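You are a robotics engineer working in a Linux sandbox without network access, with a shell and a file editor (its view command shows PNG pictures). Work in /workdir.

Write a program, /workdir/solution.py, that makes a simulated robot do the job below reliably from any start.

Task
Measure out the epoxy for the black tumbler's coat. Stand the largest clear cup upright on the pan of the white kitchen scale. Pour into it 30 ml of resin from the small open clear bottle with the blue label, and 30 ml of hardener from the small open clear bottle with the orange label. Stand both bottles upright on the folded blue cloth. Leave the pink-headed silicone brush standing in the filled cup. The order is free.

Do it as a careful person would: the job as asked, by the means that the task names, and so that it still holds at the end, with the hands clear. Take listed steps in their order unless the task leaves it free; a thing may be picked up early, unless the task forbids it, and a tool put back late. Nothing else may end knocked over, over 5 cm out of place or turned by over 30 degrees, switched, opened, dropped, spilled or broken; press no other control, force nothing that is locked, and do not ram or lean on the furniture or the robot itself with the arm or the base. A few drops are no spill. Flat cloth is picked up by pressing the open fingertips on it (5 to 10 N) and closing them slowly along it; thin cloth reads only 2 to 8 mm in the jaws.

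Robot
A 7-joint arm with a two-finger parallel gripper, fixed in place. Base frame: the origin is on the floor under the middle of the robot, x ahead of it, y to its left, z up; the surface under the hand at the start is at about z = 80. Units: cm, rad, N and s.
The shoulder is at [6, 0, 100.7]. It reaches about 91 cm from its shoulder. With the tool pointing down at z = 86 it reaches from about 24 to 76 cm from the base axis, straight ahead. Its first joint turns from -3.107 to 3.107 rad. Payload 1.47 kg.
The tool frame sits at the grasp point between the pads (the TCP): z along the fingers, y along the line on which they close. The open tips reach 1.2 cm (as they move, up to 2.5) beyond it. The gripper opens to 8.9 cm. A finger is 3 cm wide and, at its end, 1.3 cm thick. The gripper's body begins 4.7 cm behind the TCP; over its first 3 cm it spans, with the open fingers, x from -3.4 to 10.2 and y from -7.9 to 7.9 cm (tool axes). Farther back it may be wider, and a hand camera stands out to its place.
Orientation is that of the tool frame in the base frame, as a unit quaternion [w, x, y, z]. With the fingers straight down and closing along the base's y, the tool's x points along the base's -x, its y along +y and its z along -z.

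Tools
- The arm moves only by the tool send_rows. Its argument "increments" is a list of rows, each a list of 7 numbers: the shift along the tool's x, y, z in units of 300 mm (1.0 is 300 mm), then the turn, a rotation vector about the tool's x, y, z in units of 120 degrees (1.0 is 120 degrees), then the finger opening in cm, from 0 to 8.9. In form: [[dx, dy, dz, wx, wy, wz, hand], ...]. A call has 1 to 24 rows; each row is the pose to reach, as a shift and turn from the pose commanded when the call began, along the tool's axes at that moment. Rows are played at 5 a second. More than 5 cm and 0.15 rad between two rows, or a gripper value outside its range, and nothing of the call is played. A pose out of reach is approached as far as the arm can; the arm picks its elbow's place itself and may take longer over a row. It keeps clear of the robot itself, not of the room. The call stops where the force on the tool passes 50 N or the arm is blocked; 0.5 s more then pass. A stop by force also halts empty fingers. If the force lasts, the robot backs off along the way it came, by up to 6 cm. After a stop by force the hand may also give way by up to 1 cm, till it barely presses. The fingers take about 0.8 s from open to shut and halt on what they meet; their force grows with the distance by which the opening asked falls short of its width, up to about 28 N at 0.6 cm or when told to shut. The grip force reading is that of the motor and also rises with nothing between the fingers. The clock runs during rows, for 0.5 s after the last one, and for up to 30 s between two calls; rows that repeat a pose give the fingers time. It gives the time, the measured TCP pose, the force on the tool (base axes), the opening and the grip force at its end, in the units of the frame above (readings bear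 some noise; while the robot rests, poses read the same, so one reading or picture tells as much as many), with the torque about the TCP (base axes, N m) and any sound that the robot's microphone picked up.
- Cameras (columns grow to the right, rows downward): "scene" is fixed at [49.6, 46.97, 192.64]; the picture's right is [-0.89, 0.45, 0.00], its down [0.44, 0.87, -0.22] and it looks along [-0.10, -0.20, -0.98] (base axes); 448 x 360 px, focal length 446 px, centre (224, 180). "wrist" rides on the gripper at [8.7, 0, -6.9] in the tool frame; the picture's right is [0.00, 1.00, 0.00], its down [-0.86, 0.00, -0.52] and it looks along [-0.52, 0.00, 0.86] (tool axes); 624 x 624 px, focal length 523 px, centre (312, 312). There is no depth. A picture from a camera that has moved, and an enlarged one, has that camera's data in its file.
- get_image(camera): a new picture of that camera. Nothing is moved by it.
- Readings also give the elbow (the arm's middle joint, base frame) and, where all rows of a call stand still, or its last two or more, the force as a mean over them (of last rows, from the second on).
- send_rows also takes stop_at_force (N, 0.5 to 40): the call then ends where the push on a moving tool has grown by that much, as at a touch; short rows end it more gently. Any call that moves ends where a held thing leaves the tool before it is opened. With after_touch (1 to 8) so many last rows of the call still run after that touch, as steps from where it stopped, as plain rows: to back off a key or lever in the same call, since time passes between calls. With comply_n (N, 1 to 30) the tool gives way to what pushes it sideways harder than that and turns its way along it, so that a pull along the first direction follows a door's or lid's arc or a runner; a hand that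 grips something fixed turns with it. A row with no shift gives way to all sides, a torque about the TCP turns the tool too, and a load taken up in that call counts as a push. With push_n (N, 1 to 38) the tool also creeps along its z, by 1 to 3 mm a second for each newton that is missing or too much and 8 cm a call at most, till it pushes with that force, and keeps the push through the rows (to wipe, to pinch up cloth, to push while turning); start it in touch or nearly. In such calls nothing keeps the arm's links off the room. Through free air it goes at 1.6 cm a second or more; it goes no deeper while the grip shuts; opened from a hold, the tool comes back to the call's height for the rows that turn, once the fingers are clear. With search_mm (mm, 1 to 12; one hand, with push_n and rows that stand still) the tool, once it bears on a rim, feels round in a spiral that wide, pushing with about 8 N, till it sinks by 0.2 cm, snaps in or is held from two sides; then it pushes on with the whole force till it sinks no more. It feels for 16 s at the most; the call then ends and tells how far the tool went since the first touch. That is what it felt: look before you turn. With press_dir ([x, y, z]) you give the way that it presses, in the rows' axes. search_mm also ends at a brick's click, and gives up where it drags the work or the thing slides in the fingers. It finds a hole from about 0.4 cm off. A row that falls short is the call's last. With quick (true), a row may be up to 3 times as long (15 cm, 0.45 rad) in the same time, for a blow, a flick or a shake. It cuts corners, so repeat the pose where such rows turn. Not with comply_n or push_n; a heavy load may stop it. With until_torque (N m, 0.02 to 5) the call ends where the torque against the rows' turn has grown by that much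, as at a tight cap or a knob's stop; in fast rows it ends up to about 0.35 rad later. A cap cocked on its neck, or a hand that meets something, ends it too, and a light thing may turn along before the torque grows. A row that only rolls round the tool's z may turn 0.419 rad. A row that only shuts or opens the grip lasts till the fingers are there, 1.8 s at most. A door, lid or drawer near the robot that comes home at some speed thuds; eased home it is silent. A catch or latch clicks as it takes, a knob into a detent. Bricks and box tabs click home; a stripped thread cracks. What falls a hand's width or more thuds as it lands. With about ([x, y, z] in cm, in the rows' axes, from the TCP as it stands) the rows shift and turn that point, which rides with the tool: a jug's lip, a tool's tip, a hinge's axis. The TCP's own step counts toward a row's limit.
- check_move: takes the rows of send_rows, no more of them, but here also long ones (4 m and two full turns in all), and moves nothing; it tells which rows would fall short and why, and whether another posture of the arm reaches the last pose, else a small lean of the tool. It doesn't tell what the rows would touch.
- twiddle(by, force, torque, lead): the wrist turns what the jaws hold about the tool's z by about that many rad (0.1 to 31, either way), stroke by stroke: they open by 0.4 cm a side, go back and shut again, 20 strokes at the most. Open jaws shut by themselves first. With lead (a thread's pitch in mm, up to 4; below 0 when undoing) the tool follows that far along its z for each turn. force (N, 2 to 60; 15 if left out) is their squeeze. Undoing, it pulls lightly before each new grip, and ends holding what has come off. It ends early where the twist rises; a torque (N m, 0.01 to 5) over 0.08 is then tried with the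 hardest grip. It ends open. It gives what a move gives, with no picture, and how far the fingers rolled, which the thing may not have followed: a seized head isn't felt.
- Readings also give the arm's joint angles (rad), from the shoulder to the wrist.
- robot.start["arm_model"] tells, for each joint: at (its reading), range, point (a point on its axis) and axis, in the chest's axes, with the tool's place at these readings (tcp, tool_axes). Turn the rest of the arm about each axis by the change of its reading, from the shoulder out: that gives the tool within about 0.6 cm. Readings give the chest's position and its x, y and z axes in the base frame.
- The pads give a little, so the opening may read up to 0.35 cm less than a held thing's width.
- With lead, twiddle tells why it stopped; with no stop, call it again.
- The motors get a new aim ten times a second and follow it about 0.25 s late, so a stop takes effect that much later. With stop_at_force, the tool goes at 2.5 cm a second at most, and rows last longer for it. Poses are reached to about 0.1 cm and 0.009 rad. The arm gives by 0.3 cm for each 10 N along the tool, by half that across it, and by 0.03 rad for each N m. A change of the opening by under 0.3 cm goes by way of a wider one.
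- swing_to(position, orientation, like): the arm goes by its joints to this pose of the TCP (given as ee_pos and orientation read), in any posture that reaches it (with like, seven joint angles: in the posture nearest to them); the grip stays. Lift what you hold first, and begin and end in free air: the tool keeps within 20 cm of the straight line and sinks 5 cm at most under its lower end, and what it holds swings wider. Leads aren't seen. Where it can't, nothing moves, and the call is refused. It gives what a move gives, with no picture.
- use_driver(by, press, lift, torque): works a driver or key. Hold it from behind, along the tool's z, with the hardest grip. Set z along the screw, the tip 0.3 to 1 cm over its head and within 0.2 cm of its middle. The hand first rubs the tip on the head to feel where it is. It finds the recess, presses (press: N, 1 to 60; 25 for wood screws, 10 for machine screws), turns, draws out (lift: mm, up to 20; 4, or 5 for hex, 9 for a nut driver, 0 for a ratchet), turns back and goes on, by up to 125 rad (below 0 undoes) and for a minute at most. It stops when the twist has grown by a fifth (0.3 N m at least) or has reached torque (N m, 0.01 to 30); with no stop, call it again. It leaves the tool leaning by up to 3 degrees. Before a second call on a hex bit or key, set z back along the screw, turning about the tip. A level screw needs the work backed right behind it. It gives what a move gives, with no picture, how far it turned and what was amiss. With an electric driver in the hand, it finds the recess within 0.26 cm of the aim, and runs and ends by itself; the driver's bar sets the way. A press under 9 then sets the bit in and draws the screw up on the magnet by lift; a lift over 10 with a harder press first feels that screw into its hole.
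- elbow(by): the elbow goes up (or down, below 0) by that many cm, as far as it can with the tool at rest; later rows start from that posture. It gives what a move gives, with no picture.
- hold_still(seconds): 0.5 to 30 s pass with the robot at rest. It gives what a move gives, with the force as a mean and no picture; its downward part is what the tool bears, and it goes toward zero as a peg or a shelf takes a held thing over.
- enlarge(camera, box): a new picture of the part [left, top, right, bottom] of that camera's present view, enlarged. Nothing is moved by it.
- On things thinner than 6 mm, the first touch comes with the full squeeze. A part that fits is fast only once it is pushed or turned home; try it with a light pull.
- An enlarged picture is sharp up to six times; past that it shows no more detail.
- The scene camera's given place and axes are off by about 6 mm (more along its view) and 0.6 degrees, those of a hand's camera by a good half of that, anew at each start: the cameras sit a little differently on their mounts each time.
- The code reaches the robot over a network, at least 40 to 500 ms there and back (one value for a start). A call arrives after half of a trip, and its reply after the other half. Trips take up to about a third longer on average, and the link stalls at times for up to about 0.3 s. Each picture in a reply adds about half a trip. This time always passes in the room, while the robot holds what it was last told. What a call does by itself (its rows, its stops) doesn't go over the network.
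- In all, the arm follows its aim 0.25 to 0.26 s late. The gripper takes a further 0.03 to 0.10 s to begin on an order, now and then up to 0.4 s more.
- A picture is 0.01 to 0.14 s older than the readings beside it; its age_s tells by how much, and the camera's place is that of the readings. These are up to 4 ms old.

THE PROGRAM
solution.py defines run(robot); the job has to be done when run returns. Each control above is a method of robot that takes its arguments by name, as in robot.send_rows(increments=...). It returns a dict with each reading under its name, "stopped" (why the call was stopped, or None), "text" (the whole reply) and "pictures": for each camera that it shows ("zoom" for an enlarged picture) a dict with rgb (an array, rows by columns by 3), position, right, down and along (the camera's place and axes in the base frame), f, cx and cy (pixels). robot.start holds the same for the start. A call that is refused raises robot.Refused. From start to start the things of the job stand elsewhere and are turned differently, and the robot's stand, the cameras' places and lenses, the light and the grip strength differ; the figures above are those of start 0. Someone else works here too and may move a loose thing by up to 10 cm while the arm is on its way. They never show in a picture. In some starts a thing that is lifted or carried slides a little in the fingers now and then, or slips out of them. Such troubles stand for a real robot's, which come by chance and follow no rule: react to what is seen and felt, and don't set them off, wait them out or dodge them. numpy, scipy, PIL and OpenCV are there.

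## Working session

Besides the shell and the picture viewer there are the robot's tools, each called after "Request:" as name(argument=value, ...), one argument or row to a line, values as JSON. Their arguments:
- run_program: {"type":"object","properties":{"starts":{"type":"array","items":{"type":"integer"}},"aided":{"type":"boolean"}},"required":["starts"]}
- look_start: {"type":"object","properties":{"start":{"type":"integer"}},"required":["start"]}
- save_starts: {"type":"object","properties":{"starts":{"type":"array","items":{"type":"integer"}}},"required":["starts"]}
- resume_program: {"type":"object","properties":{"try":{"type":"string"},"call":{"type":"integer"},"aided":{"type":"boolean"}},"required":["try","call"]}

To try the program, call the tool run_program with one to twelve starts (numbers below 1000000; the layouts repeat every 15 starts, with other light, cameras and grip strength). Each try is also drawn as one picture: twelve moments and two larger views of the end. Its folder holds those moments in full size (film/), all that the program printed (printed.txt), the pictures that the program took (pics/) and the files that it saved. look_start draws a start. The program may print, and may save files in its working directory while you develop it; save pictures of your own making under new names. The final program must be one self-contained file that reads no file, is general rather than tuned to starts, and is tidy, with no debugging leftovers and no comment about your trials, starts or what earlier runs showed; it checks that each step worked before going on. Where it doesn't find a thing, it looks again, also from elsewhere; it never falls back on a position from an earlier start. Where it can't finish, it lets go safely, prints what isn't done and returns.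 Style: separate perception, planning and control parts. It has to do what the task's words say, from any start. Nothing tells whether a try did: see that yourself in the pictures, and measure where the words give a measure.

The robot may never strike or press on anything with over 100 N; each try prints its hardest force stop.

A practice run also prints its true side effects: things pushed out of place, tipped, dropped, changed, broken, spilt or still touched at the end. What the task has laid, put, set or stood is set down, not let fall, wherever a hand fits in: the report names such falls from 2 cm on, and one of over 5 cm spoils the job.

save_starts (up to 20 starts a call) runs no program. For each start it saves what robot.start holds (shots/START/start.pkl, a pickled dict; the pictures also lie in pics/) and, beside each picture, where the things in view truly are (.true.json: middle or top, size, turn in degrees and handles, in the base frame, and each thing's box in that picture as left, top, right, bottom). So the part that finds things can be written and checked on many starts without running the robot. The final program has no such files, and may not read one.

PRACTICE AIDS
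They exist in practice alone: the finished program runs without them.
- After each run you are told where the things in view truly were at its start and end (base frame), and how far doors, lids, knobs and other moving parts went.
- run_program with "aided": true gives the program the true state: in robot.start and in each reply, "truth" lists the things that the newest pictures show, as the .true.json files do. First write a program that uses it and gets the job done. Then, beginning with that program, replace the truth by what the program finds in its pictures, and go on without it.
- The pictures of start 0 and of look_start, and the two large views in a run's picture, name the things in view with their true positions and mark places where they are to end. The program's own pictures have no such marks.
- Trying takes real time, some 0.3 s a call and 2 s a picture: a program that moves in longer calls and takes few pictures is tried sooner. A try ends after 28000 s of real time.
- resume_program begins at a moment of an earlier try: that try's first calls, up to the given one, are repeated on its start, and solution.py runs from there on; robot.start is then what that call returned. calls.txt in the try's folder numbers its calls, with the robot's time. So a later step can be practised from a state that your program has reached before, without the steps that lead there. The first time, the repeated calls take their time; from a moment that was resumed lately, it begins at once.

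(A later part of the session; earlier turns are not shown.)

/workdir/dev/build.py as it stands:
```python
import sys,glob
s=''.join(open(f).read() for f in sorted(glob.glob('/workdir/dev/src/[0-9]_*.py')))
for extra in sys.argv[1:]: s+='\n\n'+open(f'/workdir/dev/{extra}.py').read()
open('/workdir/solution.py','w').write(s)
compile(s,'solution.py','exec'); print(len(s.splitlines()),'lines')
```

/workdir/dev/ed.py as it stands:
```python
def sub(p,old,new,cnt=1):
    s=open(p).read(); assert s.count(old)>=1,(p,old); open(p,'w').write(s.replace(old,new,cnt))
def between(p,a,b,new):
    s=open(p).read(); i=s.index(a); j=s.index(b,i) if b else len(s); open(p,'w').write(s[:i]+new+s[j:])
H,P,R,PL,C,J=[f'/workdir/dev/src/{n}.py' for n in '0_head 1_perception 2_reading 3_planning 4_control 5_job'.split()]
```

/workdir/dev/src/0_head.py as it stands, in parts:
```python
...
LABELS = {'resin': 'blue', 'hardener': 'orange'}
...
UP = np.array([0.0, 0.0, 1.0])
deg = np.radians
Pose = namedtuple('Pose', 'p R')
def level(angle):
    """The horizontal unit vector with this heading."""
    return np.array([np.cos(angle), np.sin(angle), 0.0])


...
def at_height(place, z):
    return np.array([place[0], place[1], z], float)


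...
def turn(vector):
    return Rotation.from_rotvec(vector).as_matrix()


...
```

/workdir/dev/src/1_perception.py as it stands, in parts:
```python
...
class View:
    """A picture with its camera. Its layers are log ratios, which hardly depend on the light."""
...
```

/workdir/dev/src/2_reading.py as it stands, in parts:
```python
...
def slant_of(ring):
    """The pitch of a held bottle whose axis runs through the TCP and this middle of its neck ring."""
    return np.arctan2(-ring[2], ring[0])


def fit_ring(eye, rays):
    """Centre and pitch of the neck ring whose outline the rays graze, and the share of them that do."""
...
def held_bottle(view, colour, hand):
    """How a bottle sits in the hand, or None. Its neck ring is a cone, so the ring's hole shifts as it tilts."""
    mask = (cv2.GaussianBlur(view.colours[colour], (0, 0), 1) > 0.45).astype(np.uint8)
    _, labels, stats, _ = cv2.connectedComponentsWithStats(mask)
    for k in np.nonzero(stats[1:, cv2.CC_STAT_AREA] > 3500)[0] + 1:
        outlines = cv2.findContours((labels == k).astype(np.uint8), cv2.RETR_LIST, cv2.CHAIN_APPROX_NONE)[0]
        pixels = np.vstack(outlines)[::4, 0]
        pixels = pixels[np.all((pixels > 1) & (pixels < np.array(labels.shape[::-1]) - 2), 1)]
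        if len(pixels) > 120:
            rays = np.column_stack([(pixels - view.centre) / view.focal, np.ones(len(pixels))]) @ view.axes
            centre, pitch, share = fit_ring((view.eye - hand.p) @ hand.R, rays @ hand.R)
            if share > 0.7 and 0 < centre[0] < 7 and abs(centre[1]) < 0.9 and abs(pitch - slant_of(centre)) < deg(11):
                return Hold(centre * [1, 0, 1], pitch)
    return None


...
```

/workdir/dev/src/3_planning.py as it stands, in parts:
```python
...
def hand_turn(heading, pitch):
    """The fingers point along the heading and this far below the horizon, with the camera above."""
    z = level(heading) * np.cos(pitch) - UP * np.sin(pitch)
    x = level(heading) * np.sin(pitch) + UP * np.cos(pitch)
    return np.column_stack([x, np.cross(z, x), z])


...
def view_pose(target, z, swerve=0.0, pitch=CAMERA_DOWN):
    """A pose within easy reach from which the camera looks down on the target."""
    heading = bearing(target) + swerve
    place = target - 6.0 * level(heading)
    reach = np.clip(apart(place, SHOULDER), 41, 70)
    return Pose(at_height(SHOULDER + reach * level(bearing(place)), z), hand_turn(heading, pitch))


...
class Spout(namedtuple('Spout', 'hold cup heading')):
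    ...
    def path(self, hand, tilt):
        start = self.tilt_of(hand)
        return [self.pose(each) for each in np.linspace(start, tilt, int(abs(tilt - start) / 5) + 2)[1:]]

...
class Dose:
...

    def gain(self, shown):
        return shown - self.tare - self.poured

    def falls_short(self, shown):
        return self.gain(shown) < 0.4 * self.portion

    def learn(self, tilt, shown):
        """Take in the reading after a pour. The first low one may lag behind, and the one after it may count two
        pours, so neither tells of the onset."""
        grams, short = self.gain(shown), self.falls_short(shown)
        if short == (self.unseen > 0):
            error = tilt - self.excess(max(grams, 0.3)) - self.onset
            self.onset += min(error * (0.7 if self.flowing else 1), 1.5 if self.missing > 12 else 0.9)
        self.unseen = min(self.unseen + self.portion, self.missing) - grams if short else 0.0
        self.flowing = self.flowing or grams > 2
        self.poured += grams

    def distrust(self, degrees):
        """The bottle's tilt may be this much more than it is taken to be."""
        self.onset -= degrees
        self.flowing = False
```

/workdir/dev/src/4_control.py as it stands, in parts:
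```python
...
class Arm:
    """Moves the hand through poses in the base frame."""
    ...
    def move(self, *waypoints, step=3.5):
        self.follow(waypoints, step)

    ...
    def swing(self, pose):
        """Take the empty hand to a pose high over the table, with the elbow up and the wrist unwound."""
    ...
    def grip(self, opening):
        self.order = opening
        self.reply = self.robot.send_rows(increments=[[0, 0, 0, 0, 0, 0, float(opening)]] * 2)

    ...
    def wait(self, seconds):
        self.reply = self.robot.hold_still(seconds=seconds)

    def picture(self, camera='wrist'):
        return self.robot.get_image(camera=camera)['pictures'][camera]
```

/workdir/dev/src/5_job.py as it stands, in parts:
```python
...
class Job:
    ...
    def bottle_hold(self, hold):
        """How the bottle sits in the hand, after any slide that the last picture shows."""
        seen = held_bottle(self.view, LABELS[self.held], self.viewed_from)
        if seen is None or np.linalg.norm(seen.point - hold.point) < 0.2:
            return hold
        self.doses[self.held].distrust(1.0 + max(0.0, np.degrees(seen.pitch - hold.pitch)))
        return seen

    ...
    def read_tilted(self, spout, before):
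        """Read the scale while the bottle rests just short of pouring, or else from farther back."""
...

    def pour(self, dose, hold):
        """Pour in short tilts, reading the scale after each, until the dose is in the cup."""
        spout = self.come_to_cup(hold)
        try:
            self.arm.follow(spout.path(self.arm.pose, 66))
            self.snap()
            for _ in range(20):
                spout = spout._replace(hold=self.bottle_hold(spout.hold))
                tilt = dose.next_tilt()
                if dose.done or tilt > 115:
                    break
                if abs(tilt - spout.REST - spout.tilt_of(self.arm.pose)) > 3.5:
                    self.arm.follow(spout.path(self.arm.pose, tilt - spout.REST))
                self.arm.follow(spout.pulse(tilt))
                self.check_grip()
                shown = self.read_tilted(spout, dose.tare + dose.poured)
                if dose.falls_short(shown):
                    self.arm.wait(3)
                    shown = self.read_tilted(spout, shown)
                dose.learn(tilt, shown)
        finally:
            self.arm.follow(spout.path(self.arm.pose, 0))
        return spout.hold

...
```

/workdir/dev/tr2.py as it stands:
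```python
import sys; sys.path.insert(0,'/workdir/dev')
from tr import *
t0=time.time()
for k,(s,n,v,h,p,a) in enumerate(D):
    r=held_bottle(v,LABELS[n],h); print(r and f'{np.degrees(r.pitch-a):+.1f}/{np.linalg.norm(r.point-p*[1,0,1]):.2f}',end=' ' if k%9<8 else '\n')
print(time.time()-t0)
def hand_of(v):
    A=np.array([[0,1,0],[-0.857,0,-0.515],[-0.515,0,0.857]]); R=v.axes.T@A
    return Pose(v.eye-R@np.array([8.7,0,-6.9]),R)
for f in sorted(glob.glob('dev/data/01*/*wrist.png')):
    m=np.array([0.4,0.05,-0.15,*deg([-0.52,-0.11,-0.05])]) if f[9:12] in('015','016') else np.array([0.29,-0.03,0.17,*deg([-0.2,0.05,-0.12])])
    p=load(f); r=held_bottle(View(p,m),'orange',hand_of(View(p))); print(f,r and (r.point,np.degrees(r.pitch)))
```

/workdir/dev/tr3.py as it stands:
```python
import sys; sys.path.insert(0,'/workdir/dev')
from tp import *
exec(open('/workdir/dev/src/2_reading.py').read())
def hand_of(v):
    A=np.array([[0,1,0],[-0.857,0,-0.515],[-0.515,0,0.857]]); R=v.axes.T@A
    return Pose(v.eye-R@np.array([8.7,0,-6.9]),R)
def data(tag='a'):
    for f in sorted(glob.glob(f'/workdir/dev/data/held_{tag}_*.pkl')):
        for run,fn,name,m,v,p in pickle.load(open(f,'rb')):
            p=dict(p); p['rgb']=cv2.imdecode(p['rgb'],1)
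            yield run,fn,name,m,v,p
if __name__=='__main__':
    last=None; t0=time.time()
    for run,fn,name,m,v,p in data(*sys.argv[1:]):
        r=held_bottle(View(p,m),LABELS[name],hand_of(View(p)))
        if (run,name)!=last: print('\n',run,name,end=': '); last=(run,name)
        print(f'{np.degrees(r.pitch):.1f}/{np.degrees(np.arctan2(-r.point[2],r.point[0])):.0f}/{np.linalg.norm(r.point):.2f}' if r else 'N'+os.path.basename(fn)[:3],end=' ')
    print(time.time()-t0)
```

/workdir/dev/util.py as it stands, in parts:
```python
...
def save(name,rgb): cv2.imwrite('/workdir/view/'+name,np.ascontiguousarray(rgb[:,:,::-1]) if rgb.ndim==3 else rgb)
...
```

```bash
cd /workdir; cat > dev/tr5.py <<'E'
import sys; sys.path.insert(0,'/workdir/dev')
from tr3 import *
from multiprocessing import Pool
def hb(view,colour,hand,mode):
    layer=cv2.GaussianBlur(view.colours[colour],(0,0),1.2)
    if mode==0: mask=layer>0.45
    else:
        top=cv2.dilate(cv2.GaussianBlur(layer,(0,0),2),np.ones((21,21)))
        mask=layer>np.maximum(top*mode[0],mode[1])
    _, labels, stats, _ = cv2.connectedComponentsWithStats(mask.astype(np.uint8))
    for k in np.nonzero(stats[1:, cv2.CC_STAT_AREA] > 3500)[0] + 1:
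        outlines = cv2.findContours((labels == k).astype(np.uint8), cv2.RETR_LIST, cv2.CHAIN_APPROX_NONE)[0]
        pixels = np.vstack(outlines)[::4, 0]
        pixels = pixels[np.all((pixels > 1) & (pixels < np.array(labels.shape[::-1]) - 2), 1)]
        if len(pixels) > 120:
            rays = np.column_stack([(pixels - view.centre) / view.focal, np.ones(len(pixels))]) @ view.axes
            centre, pitch, share = fit_ring((view.eye - hand.p) @ hand.R, rays @ hand.R)
            if share > 0.7 and 0 < centre[0] < 7 and abs(centre[1]) < 0.9 and abs(pitch - slant_of(centre)) < deg(11):
                return centre[0],centre[2],np.degrees(pitch),share
    return (np.nan,)*4
MODES=[0,(0.5,0.25),(0.5,0.32),(0.45,0.2)]
def one(x):
    run,fn,name,m,v,p=x; V=View(p,m); h=hand_of(View(p))
    return run,name,[hb(V,LABELS[name],h,md) for md in MODES]
if __name__=='__main__':
    cv2.setNumThreads(1)
    X=[x for t in 'ab' for x in data(t) if x[0] not in('019_start52',)]
    with Pool(4) as P: Rs=P.map(one,X)
    groups={}
    for run,name,r in Rs: groups.setdefault((run,name),[]).append(r)
    for key,g in groups.items():
        g=np.array(g); o=[]
        for k in range(len(MODES)):
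            a=g[:,k]; med=np.nanmedian(a,0); d=np.hypot(*(a[:,:2]-med[:2]).T)
            o.append(f'N{np.isnan(d).sum()} d{np.nanmax(d):.2f} p{np.nanmin(a[:,2]):.1f}-{np.nanmax(a[:,2]):.1f} s{np.nanmin(a[:,3]):.2f}')
        print(key[0][1:3],key[0][-2:],key[1][0],len(g),' | '.join(o))
E
OMP_NUM_THREADS=1 OPENBLAS_NUM_THREADS=1 python3 dev/tr5.py
```

```text
19 40 r 10 N0 d0.02 p26.5-29.3 s0.80 | N0 d0.03 p28.4-29.8 s0.84 | N0 d0.02 p28.2-29.7 s0.84 | N0 d0.03 p28.7-30.3 s0.88
19 40 h 9 N0 d0.03 p29.1-29.9 s0.80 | N0 d0.01 p29.3-30.3 s0.86 | N0 d0.02 p29.2-30.2 s0.85 | N0 d0.01 p29.5-30.4 s0.89
19 47 r 9 N0 d0.10 p28.1-29.4 s0.85 | N0 d0.10 p29.5-30.6 s0.88 | N0 d0.09 p29.0-30.2 s0.85 | N0 d0.10 p29.8-30.8 s0.89
19 47 h 9 N0 d0.08 p28.5-30.2 s0.77 | N0 d0.08 p29.6-31.5 s0.86 | N0 d0.08 p29.5-31.4 s0.85 | N0 d0.08 p29.8-31.4 s0.87
19 48 r 10 N0 d0.08 p28.1-29.4 s0.82 | N0 d0.06 p29.3-30.8 s0.85 | N0 d0.07 p28.8-30.7 s0.85 | N0 d0.06 p29.7-31.1 s0.88
19 48 h 9 N0 d0.02 p28.1-30.1 s0.84 | N0 d0.02 p29.6-30.4 s0.87 | N0 d0.02 p29.3-30.3 s0.85 | N0 d0.01 p29.5-30.4 s0.90
19 49 r 32 N1 d0.17 p25.7-30.8 s0.71 | N1 d0.15 p28.5-30.5 s0.83 | N1 d0.15 p27.5-30.6 s0.73 | N1 d0.15 p28.8-30.7 s0.87
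19 50 r 10 N0 d0.17 p27.3-29.2 s0.77 | N0 d0.17 p28.4-30.0 s0.82 | N0 d0.17 p27.8-29.7 s0.84 | N0 d0.17 p28.7-30.3 s0.87
19 50 h 8 N0 d0.07 p28.7-30.1 s0.78 | N0 d0.06 p29.4-30.4 s0.83 | N0 d0.06 p29.3-30.1 s0.80 | N0 d0.06 p29.6-30.4 s0.84
19 53 r 9 N0 d0.04 p28.6-30.1 s0.80 | N0 d0.05 p29.7-30.6 s0.85 | N0 d0.04 p29.3-30.3 s0.85 | N0 d0.05 p29.9-30.8 s0.87
19 53 h 8 N0 d0.05 p29.1-30.1 s0.82 | N0 d0.03 p29.7-30.3 s0.85 | N0 d0.04 p29.6-30.2 s0.87 | N0 d0.02 p30.0-30.3 s0.84
19 54 r 9 N0 d0.03 p28.1-29.7 s0.77 | N0 d0.05 p29.0-30.3 s0.87 | N0 d0.04 p28.6-30.1 s0.83 | N0 d0.05 p29.6-30.5 s0.89
19 54 h 9 N0 d0.03 p29.1-29.8 s0.84 | N0 d0.02 p28.9-30.0 s0.84 | N0 d0.02 p29.0-29.8 s0.85 | N0 d0.02 p29.2-30.0 s0.86
21 56 r 23 N1 d0.43 p20.4-30.2 s0.72 | N0 d0.05 p28.6-29.9 s0.87 | N0 d0.05 p28.1-29.6 s0.82 | N0 d0.05 p28.8-29.9 s0.89
21 56 h 9 N0 d0.02 p28.3-30.0 s0.82 | N0 d0.03 p29.5-30.4 s0.85 | N0 d0.02 p29.5-30.5 s0.83 | N0 d0.02 p29.7-30.5 s0.88
21 47 r 11 N0 d0.19 p28.2-29.8 s0.78 | N0 d0.19 p29.3-30.8 s0.86 | N0 d0.19 p28.8-30.2 s0.84 | N0 d0.19 p29.9-30.9 s0.89
21 47 h 9 N0 d0.02 p29.4-30.2 s0.84 | N0 d0.02 p29.9-30.6 s0.82 | N0 d0.01 p29.6-30.5 s0.81 | N0 d0.02 p30.0-30.7 s0.82
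21 48 r 11 N0 d0.20 p28.4-29.3 s0.79 | N0 d0.20 p29.1-30.6 s0.88 | N0 d0.20 p28.6-30.2 s0.85 | N0 d0.20 p29.4-30.8 s0.90
21 48 h 9 N0 d0.03 p28.1-30.0 s0.84 | N0 d0.03 p29.3-30.8 s0.86 | N0 d0.02 p29.2-30.4 s0.84 | N0 d0.02 p29.5-30.8 s0.89
21 52 r 11 N0 d0.09 p26.8-29.6 s0.77 | N0 d0.09 p28.9-30.1 s0.86 | N0 d0.09 p28.5-30.2 s0.83 | N0 d0.09 p29.2-30.7 s0.89
21 52 h 9 N0 d0.09 p28.0-29.7 s0.83 | N0 d0.08 p29.1-30.2 s0.90 | N0 d0.08 p28.8-29.9 s0.90 | N0 d0.08 p29.0-30.5 s0.92
21 55 r 9 N0 d0.02 p28.0-29.5 s0.81 | N0 d0.04 p29.4-30.3 s0.84 | N0 d0.03 p28.7-30.0 s0.84 | N0 d0.04 p29.6-30.6 s0.83
21 55 h 9 N0 d0.02 p29.2-30.4 s0.80 | N0 d0.01 p30.0-30.7 s0.83 | N0 d0.02 p29.7-30.7 s0.87 | N0 d0.01 p30.2-30.7 s0.86
21 49 r 9 N0 d0.05 p27.2-30.0 s0.80 | N0 d0.06 p29.5-30.6 s0.85 | N0 d0.06 p28.8-30.5 s0.84 | N0 d0.06 p29.7-30.9 s0.89
21 49 h 9 N0 d0.02 p29.1-30.0 s0.80 | N0 d0.03 p29.7-30.3 s0.85 | N0 d0.03 p29.6-30.2 s0.86 | N0 d0.02 p29.8-30.6 s0.87
```

```bash
cd /workdir; python3 - <<'E'
import sys; sys.path.insert(0,'dev')
from ed import *
sub(R,"""    mask = (cv2.GaussianBlur(view.colours[colour], (0, 0), 1) > 0.45).astype(np.uint8)
    _, labels, stats, _ = cv2.connectedComponentsWithStats(mask)
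""","""    layer = cv2.GaussianBlur(view.colours[colour], (0, 0), 1.2)
    strongest = cv2.dilate(cv2.GaussianBlur(layer, (0, 0), 2), np.ones((21, 21)))
    mask = layer > np.maximum(0.45 * strongest, 0.2)
    _, labels, stats, _ = cv2.connectedComponentsWithStats(mask.astype(np.uint8))
""")
sub(J,"""        if seen is None or np.linalg.norm(seen.point - hold.point) < 0.2:
            return hold
        self.doses[self.held].distrust(1.0 + max""","""        if seen is None or np.linalg.norm(seen.point - hold.point) < 0.2:
            return hold
        self.doses[self.held].distrust(1.5 + max""")
sub(J,"""                shown = self.read_tilted(spout, dose.tare + dose.poured)
                if dose.falls_short(shown):
                    self.arm.wait(3)
                    shown = self.read_tilted(spout, shown)
                dose.learn(tilt, shown)
""","""                dose.learn(tilt, self.read_settled(spout, dose.tare + dose.poured))
""")
sub(J,"""    def pour(self, dose, hold):""","""    def read_settled(self, spout, before):
        \"\"\"Read the scale until it shows the same twice running.\"\"\"
        readings = [self.read_tilted(spout, before)]
        while len(readings) < 2 or readings[-1] != readings[-2] and len(readings) < 5:
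            self.arm.wait(1.5)
            readings.append(self.read_tilted(spout, before))
        return readings[-1]

    def pour(self, dose, hold):""")
between(PL,"    def gain(self, shown):","    def learn","")
sub(PL,"""        grams, short = self.gain(shown), self.falls_short(shown)
""","""        grams = shown - self.tare - self.poured
        short = grams < 0.4 * self.portion
""")
E
python3 dev/tr2.py | tail -14; for f in dev/e?.py dev/t?.py; do echo "== $f $(wc -l < $f)"; grep -i -n -E "level|dens|ml|volume" $f | head -3 | cut -c1-160; done; ls runs | head -40 | tr '\n' ' '
```

```text
-0.2/0.01 +0.6/0.03 +0.9/0.06 -0.1/0.04 +0.3/0.04 -4.2/0.08 -0.5/0.10 +0.2/0.04 -0.3/0.02
-0.2/0.02 +0.4/0.06 +0.9/0.06 -0.5/0.01 -1.1/0.02 +1.3/0.03 -0.8/0.09 -0.3/0.04 -0.7/0.00
-0.2/0.03 +0.4/0.05 +0.6/0.07 -0.3/0.02 -0.2/0.01 -0.4/0.05 +0.1/0.08 -0.1/0.03 -0.4/0.03
-0.1/0.03 +0.5/0.08 +0.6/0.06 -0.2/0.04 -0.3/0.03 +0.4/0.05 +0.3/0.04 -0.1/0.04 -0.7/0.02
+0.1/0.07 +0.6/0.09 +0.8/0.11 +0.1/0.09 +0.4/0.08 -1.2/0.06 -0.5/0.09 +0.3/0.09 +0.1/0.08
+0.8/0.07 +1.0/0.09 +0.9/0.12 +1.0/0.08 +0.4/0.08 +1.4/0.04 +0.0/0.07 +0.9/0.06 +0.6/0.06
-0.1/0.03 +0.4/0.01 +0.6/0.04 +0.1/0.04 +0.5/0.07 -2.7/0.10 -0.4/0.13 +0.1/0.03 +0.1/0.06
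-0.5/0.02 +0.2/0.05 +0.4/0.07 -0.1/0.01 -1.3/0.05 +0.2/0.06 -0.3/0.09 -0.1/0.02 -0.7/0.02
2.956979751586914
dev/data/014/201_wrist.png (array([ 4.16, -0.  , -1.98]), np.float64(32.34962294186193))
dev/data/015/172_wrist.png (array([ 4.13,  0.  , -2.35]), np.float64(29.689631111143008))
dev/data/015/173_wrist.png (array([ 4.13,  0.  , -2.35]), np.float64(29.662954469809204))
dev/data/016/165_wrist.png (array([ 4.13,  0.  , -2.35]), np.float64(29.57915327444056))
dev/data/017/192_wrist.png (array([ 4.15, -0.  , -1.98]), np.float64(32.74848630244207))
== dev/e1.py 19
== dev/e2.py 30
== dev/e3.py 17
== dev/e4.py 14
== dev/e5.py 28
== dev/e6.py 32
== dev/e7.py 11
== dev/ed.py 5
== dev/t1.py 25
== dev/t2.py 13
== dev/t3.py 39
== dev/t4.py 19
== dev/t5.py 19
== dev/to.py 20
== dev/tp.py 26
22:            if k=='brush': r=find_brushes(v,80,a,35); b=T['silicone brush']; c=np.array(b['centre'])+7.75*level(deg(b['yaw']+90))
== dev/tr.py 30
== dev/ts.py 13
003_start0 004_start0 005_start0 006_start0 007_start2 007_start4 008_start0 009_start0 010_start1 010_start11 010_start12 010_start13 010_start3 010_start4 010_start5 010_start6 010_start7 010_start8 011_start0 011_start6 012_start16 012_start17 012_start18 012_start19 012_start20 012_start22 012_start23 012_start24 013_start30 013_start31 013_start36 013_start40 014_start40 015_start36 016_start36 017_start40 018_start41 018_start42 018_start43 018_start44 
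```

```bash
cd /workdir; grep -n -E "^> (bottle_is_on_cloth|move_brush|take_bottle)" -A1 runs/021_start50/log.txt | cut -c1-120; grep "saw scale" runs/021_start50/log.txt | tail -1; grep MOUNT runs/021_start50/log.txt; grep -n "> move_brush" -B6 runs/021_start50/log.txt | cut -c1-100; awk '$2>170 && $2<200 || $2>270 && $2<300' runs/021_start50/calls.txt | tr '\n' '|'
cat > dev/exp1.py <<'E'
def run(robot):
    arm=Arm(robot)
    if 'ee_pos' not in robot.start: arm.wait(0.5)
    cup=np.array([43.0,28.8,81.8]); arm.grip(8.9)
    arm.swing(view_pose(cup,110))
    for hd in (135,):
        h=deg(hd)
        R=hand_turn(h,deg(36))@turn([0,0,np.pi]); p=cup-9.5*level(h)+UP*7.2
        x,y,z,w=map(float,Rotation.from_matrix(R).as_quat())
        arm.reply=robot.swing_to(position=[*map(float,at_height(p,108))],orientation=[w,x,y,z])
        print(arm.reply['joint angles'],arm.reply['ee_pos'])
        arm.move(Pose(p+UP*3,R)); arm.picture()
        arm.move(Pose(p,R),step=1); arm.picture(); print(arm.reply['ee_pos'],arm.reply['wrist_force'])
        robot.enlarge(camera='wrist',box=[162,150,462,450])
        arm.move(Pose(at_height(p,108),R))
E
python3 dev/build.py exp1
```

```text
122:> take_bottle resin
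123-  #68 swing_to REFUSED it found no way there; nothing moved
--
229:> bottle_is_on_cloth resin
230-  #115 swing n=0 t=188.9 p=[10.79, 47.35, 106.03] o=7.63 F=[-0.2, -0.1, -0.6] q=[ 0.77 -0.48  0.62  2.34  0.47  0.69
--
249:> take_bottle hardener
250-  #125 swing n=0 t=206.1 p=[49.57, 7.27, 105.98] o=8.89 F=[0.9, 0.2, 0.1] q=[-0.67 -0.69  0.7   2.42  0.71  0.81 -0.
--
348:> bottle_is_on_cloth hardener
349-  #168 swing n=0 t=283.1 p=[15.47, 42.11, 105.98] o=7.57 F=[-0.1, 0.1, -0.2] q=[ 0.55 -0.71  0.66  2.45  0.69  0.82 
--
358:> move_brush
359-  #172 swing_to REFUSED it found no way there; nothing moved
--
435:> bottle_is_on_cloth resin
436-  #208 swing n=0 t=345.6 p=[11.06, 47.25, 105.99] o=8.83 F=[-1.2, -0.1, 1.0] q=[ 0.77 -0.48  0.62  2.35  0.48  0.69 
--
442:> bottle_is_on_cloth hardener
443-  #211 swing n=0 t=350.3 p=[15.53, 42.23, 106.02] o=8.83 F=[-0.4, -1.1, 0.0] q=[ 0.55 -0.7   0.66  2.44  0.69  0.82 
    saw scale [43.01 29.05 81.8 ] s=0.93 err=0.15 (of ('scale',)) 0.4s
MOUNT 5 (array([-0.13,  0.18,  0.38]), array([ 0.19, -0.18, -0.2 ]))
352-  #171 image wrist
353-    saw hardener [16.84 48.1  82.  ] s=1.00 err=0.11 | cloth [14.17 50.6  82.  ] s=0.99 err=0.26
354-< bottle_is_on_cloth True
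355-> make_safe
356-> brush_is_in_cup
357-< brush_is_in_cup False
358:> move_brush
97 171.5 s send_rows|98 171.6 s get_image|99 172.8 s send_rows|100 173.0 s check_move|101 173.1 s check_move|102 175.8 s send_rows|103 175.9 s get_image|104 177.9 s send_rows|105 180.2 s send_rows|106 181.6 s send_rows|107 183.2 s send_rows|108 185.6 s send_rows|109 188.9 s swing_to|110 189.9 s elbow|111 191.1 s send_rows|112 191.2 s get_image|113 194.1 s swing_to|114 195.4 s elbow|115 195.4 s get_image|154 271.3 s send_rows|155 271.4 s get_image|156 273.4 s send_rows|157 276.2 s send_rows|158 277.6 s send_rows|159 279.3 s send_rows|160 280.7 s send_rows|161 283.1 s swing_to|162 284.3 s elbow|163 285.7 s send_rows|164 285.8 s get_image|165 290.2 s send_rows|166 290.3 s get_image|167 295.4 s swing_to|168 296.4 s elbow|169 296.5 s get_image|170 298.9 s check_move|1367 lines
```

Request:
resume_program(
  try="021_start50",
  call=163,
  aided=true,
)

```text
start 50: the program ran to its end; ended at 276 s after 10 calls; force stops 0; side effects: none; picture: runs/022_start50/film.png
truly, at the start (base frame, cm): large mixing cup middle [73.8, -5.3, 84.5], turned 6.0 degrees; kitchen scale pan top [43.0, 28.9, 81.8], turned -45.0 degrees; fast resin bottle middle [27.3, 39.3, 86.9], turned -116.0 degrees; folded cleaning cloth middle [14.0, 50.8, 81.0], turned 45.0 degrees; fast hardener bottle middle [55.2, 8.4, 86.9], turned 54.0 degrees; silicone brush middle [60.6, -4.4, 80.5], turned -45.0 degrees; big cup top [73.8, -5.3, 80.4], turned 6.0 degrees; kitchen scale tare button middle [39.5, 17.6, 81.9], slid to -0.0 (shut 0.0, open 0.2); kitchen scale middle [41.7, 27.6, 80.9], turned -45.0 degrees
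truly, at the end (base frame, cm): large mixing cup middle [43.0, 28.9, 86.3], turned 48.0 degrees; kitchen scale pan top [43.0, 28.9, 81.8], turned -45.0 degrees; fast resin bottle middle [11.5, 53.2, 88.9], turned -100.0 degrees; folded cleaning cloth middle [14.0, 50.8, 81.0], turned 45.0 degrees; fast hardener bottle middle [16.8, 48.0, 88.9], turned 121.0 degrees; silicone brush middle [60.6, -4.4, 80.5], turned -45.0 degrees; big cup top [43.0, 28.9, 82.2], turned 48.0 degrees; kitchen scale tare button middle [39.5, 17.6, 81.9], slid to -0.0 (shut 0.0, open 0.2); kitchen scale middle [41.7, 27.6, 80.9], turned -45.0 degrees; turner arm middle [71.0, 42.1, 89.6], turned 135.0 degrees; black tumbler middle [78.9, 34.3, 89.5], turned 135.0 degrees; drive socket middle [59.9, 53.3, 89.6], turned to 0.0 degrees (shut 0.0, open 360.0); turner switch middle [56.2, 56.8, 94.1], turned to -12.0 degrees (shut -12.0, open 12.0); cup turner middle [64.7, 48.3, 86.9], turned -45.0 degrees; mixing cup middle [38.5, 55.5, 83.3], turned -48.0 degrees; parchment sheet middle [83.1, 32.1, 80.1]
truly, parts that move: kitchen scale tare button slides from 0 (shut) to 2 (open) mm: -0 at the start, -0 to -0 on the way, -0 at the end; turner switch turns from -12 (shut) to 12 (open) degrees: -12 at the start, -12 to -12 on the way, -12 at the end; drive socket turns from 0 (shut) to 360 (open) degrees: 0 at the start, 0 to 0 on the way, 0 at the end
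[0.169, 0.422, -0.089, 1.347, 0.775, 1.981, 0.948] [49.73, 22.13, 108.04]
[49.79, 22.1, 89.04] [0.0, -1.1, -0.7]
```

```bash
cd /workdir; ls; ls runs | tail -20; ls -la runs/022_start50 runs/022_start50/pics 2>/dev/null | tail -30; cat dev/exp1.py; wc -l dev/src/*.py
```

```text
dev
pics
runs
shots
solution.py
start0
view
018_start43
018_start44
019_start40
019_start47
019_start48
019_start49
019_start50
019_start52
019_start53
019_start54
020_start50
021_start40
021_start47
021_start48
021_start49
021_start50
021_start52
021_start55
021_start56
022_start50
runs/022_start50:
total 1236
drwxr-xr-x  4 agent agent    4096 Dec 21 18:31 .
drwxr-xr-x 60 agent agent    4096 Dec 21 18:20 ..
-rw-r--r--  1 agent agent    3569 Jan  1  1970 calls.txt
drwxr-xr-x  2 agent agent    4096 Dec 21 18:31 film
-rw-r--r--  1 agent agent 1175222 Jan  1  1970 film.png
drwxr-xr-x  2 agent agent    4096 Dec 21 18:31 pics
-rw-r--r--  1 agent agent     113 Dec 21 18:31 printed.txt
-rw-r--r--  1 agent agent   63966 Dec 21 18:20 solution.py

runs/022_start50/pics:
total 1256
drwxr-xr-x 2 agent agent   4096 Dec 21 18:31 .
drwxr-xr-x 4 agent agent   4096 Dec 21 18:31 ..
-rw-r--r-- 1 agent agent    199 Jan  1  1970 202_wrist.json
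-rw-r--r-- 1 agent agent 430486 Jan  1  1970 202_wrist.png
-rw-r--r-- 1 agent agent    195 Jan  1  1970 204_wrist.json
-rw-r--r-- 1 agent agent 407642 Jan  1  1970 204_wrist.png
-rw-r--r-- 1 agent agent    195 Jan  1  1970 205_zoom.json
-rw-r--r-- 1 agent agent 421860 Jan  1  1970 205_zoom.png
def run(robot):
    arm=Arm(robot)
    if 'ee_pos' not in robot.start: arm.wait(0.5)
    cup=np.array([43.0,28.8,81.8]); arm.grip(8.9)
    arm.swing(view_pose(cup,110))
    for hd in (135,):
        h=deg(hd)
        R=hand_turn(h,deg(36))@turn([0,0,np.pi]); p=cup-9.5*level(h)+UP*7.2
        x,y,z,w=map(float,Rotation.from_matrix(R).as_quat())
        arm.reply=robot.swing_to(position=[*map(float,at_height(p,108))],orientation=[w,x,y,z])
        print(arm.reply['joint angles'],arm.reply['ee_pos'])
        arm.move(Pose(p+UP*3,R)); arm.picture()
        arm.move(Pose(p,R),step=1); arm.picture(); print(arm.reply['ee_pos'],arm.reply['wrist_force'])
        robot.enlarge(camera='wrist',box=[162,150,462,450])
        arm.move(Pose(at_height(p,108),R))
   66 dev/src/0_head.py
  275 dev/src/1_perception.py
  210 dev/src/2_reading.py
  262 dev/src/3_planning.py
  109 dev/src/4_control.py
  428 dev/src/5_job.py
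 1350 total
```

View /workdir/runs/022_start50/pics/204_wrist.png

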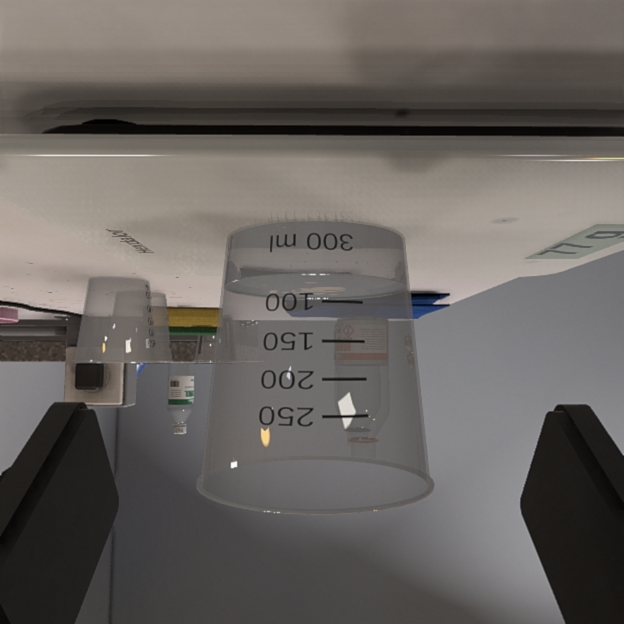

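View /workdir/runs/022_start50/pics/205_zoom.png

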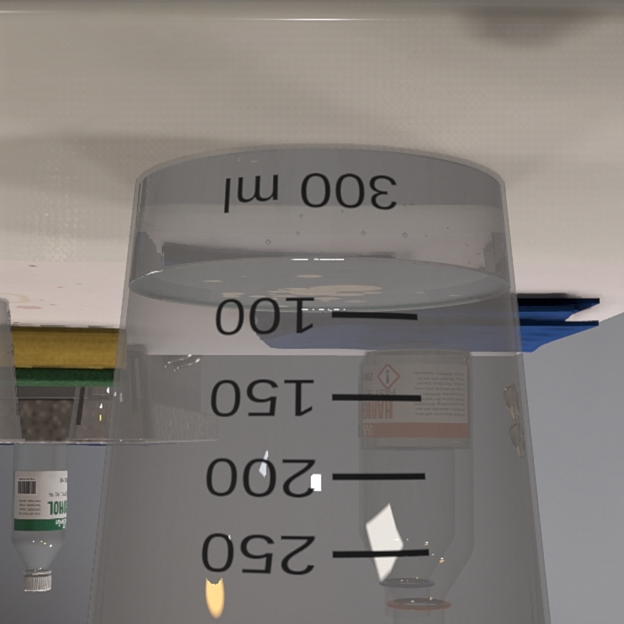

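```bash
cd /workdir; cp -r runs/022_start50/pics dev/data/022pics; cat runs/022_start50/pics/*.json; cat runs/022_start50/printed.txt
```

```text
{"position": [57.11, 14.47, 88.94], "right": [-0.7087, -0.7055, -0.0004], "down": [-0.0613, 0.0611, 0.9963], "along": [-0.7028, 0.7061, -0.0865], "f": 522.9, "cx": 312.0, "cy": 312.0, "age_s": 0.124}{"position": [57.38, 14.58, 86.1], "right": [-0.7032, -0.711, 0.0005], "down": [-0.0626, 0.0627, 0.996], "along": [-0.7083, 0.7004, -0.0886], "f": 522.9, "cx": 312.0, "cy": 312.0, "age_s": 0.127}{"position": [57.38, 14.56, 86.12], "right": [-0.7035, -0.7107, 0.0005], "down": [-0.063, 0.0631, 0.996], "along": [-0.708, 0.7006, -0.0892], "f": 1087.7, "cx": 312.0, "cy": 337.0, "age_s": 0.11}[0.169, 0.422, -0.089, 1.347, 0.775, 1.981, 0.948] [49.73, 22.13, 108.04]
[49.79, 22.1, 89.04] [0.0, -1.1, -0.7]
```

```bash
cd /workdir; python3 dev/build.py exp1; sed -n 105,114p runs/021_start50/calls.txt | cut -c1-150
```

```text
1367 lines
105 180.2 s send_rows
106 181.6 s send_rows
107 183.2 s send_rows
108 185.6 s send_rows
109 188.9 s swing_to
110 189.9 s elbow
111 191.1 s send_rows
112 191.2 s get_image
113 194.1 s swing_to
114 195.4 s elbow
```

Request:
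resume_program(
  try="021_start50",
  call=111,
  aided=true,
)

```text
start 50: the program ran to its end; ended at 186 s after 10 calls; force stops 0; side effects: none; picture: runs/023_start50/film.png
truly, at the start (base frame, cm): large mixing cup middle [73.8, -5.3, 84.5], turned 6.0 degrees; kitchen scale pan top [43.0, 28.9, 81.8], turned -45.0 degrees; fast resin bottle middle [27.3, 39.3, 86.9], turned -116.0 degrees; folded cleaning cloth middle [14.0, 50.8, 81.0], turned 45.0 degrees; fast hardener bottle middle [55.2, 8.4, 86.9], turned 54.0 degrees; silicone brush middle [60.6, -4.4, 80.5], turned -45.0 degrees; big cup top [73.8, -5.3, 80.4], turned 6.0 degrees; kitchen scale tare button middle [39.5, 17.6, 81.9], slid to -0.0 (shut 0.0, open 0.2); kitchen scale middle [41.7, 27.6, 80.9], turned -45.0 degrees
truly, at the end (base frame, cm): large mixing cup middle [43.0, 28.9, 86.3], turned 48.0 degrees; kitchen scale pan top [43.0, 28.9, 81.8], turned -45.0 degrees; fast resin bottle middle [11.5, 53.2, 88.9], turned -100.0 degrees; folded cleaning cloth middle [14.0, 50.8, 81.0], turned 45.0 degrees; silicone brush middle [60.6, -4.4, 80.5], turned -45.0 degrees; big cup top [43.0, 28.9, 82.2], turned 48.0 degrees; kitchen scale tare button middle [39.5, 17.6, 81.9], slid to -0.0 (shut 0.0, open 0.2); kitchen scale middle [41.7, 27.6, 80.9], turned -45.0 degrees; turner arm middle [71.0, 42.1, 89.6], turned 135.0 degrees; black tumbler middle [78.9, 34.3, 89.5], turned 135.0 degrees; drive socket middle [59.9, 53.3, 89.6], turned to 0.0 degrees (shut 0.0, open 360.0); turner switch middle [56.2, 56.8, 94.1], turned to -12.0 degrees (shut -12.0, open 12.0); cup turner middle [64.7, 48.3, 86.9], turned -45.0 degrees; mixing cup middle [38.5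, 55.5, 83.3], turned -48.0 degrees; parchment sheet middle [83.1, 32.1, 80.1]
truly, parts that move: kitchen scale tare button slides from 0 (shut) to 2 (open) mm: -0 at the start, -0 to -0 on the way, -0 at the end; turner switch turns from -12 (shut) to 12 (open) degrees: -12 at the start, -12 to -12 on the way, -12 at the end; drive socket turns from 0 (shut) to 360 (open) degrees: 0 at the start, 0 to 0 on the way, 0 at the end
[0.182, 0.426, -0.11, 1.346, 0.78, 1.986, 0.946] [49.74, 22.09, 108.04]
[49.72, 22.06, 88.96] [-0.4, -1.2, -1.0]
```

```bash
cd /workdir; ls runs/023_start50/pics; cat runs/023_start50/pics/*zoom.json; python3 -c "
from PIL import Image
import glob
a=Image.open(glob.glob('runs/023_start50/pics/*zoom.png')[0]).rotate(180); b=Image.open('dev/data/022pics/205_zoom.png').rotate(180)
c=Image.open(sorted(glob.glob('runs/023_start50/pics/*wrist.png'))[-1]).rotate(180)
o=Image.new('RGB',(624*3,624)); o.paste(a,(0,0)); o.paste(b,(624,0)); o.paste(c,(1248,0)); o.save('view/a.png')"
```

```text
143_wrist.json
143_wrist.png
145_wrist.json
145_wrist.png
146_zoom.json
146_zoom.png
{"position": [57.26, 14.46, 86.08], "right": [-0.7105, -0.7037, 0.0027], "down": [-0.0625, 0.067, 0.9958], "along": [-0.7009, 0.7073, -0.0916], "f": 1087.7, "cx": 312.0, "cy": 337.0, "age_s": 0.116}
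```

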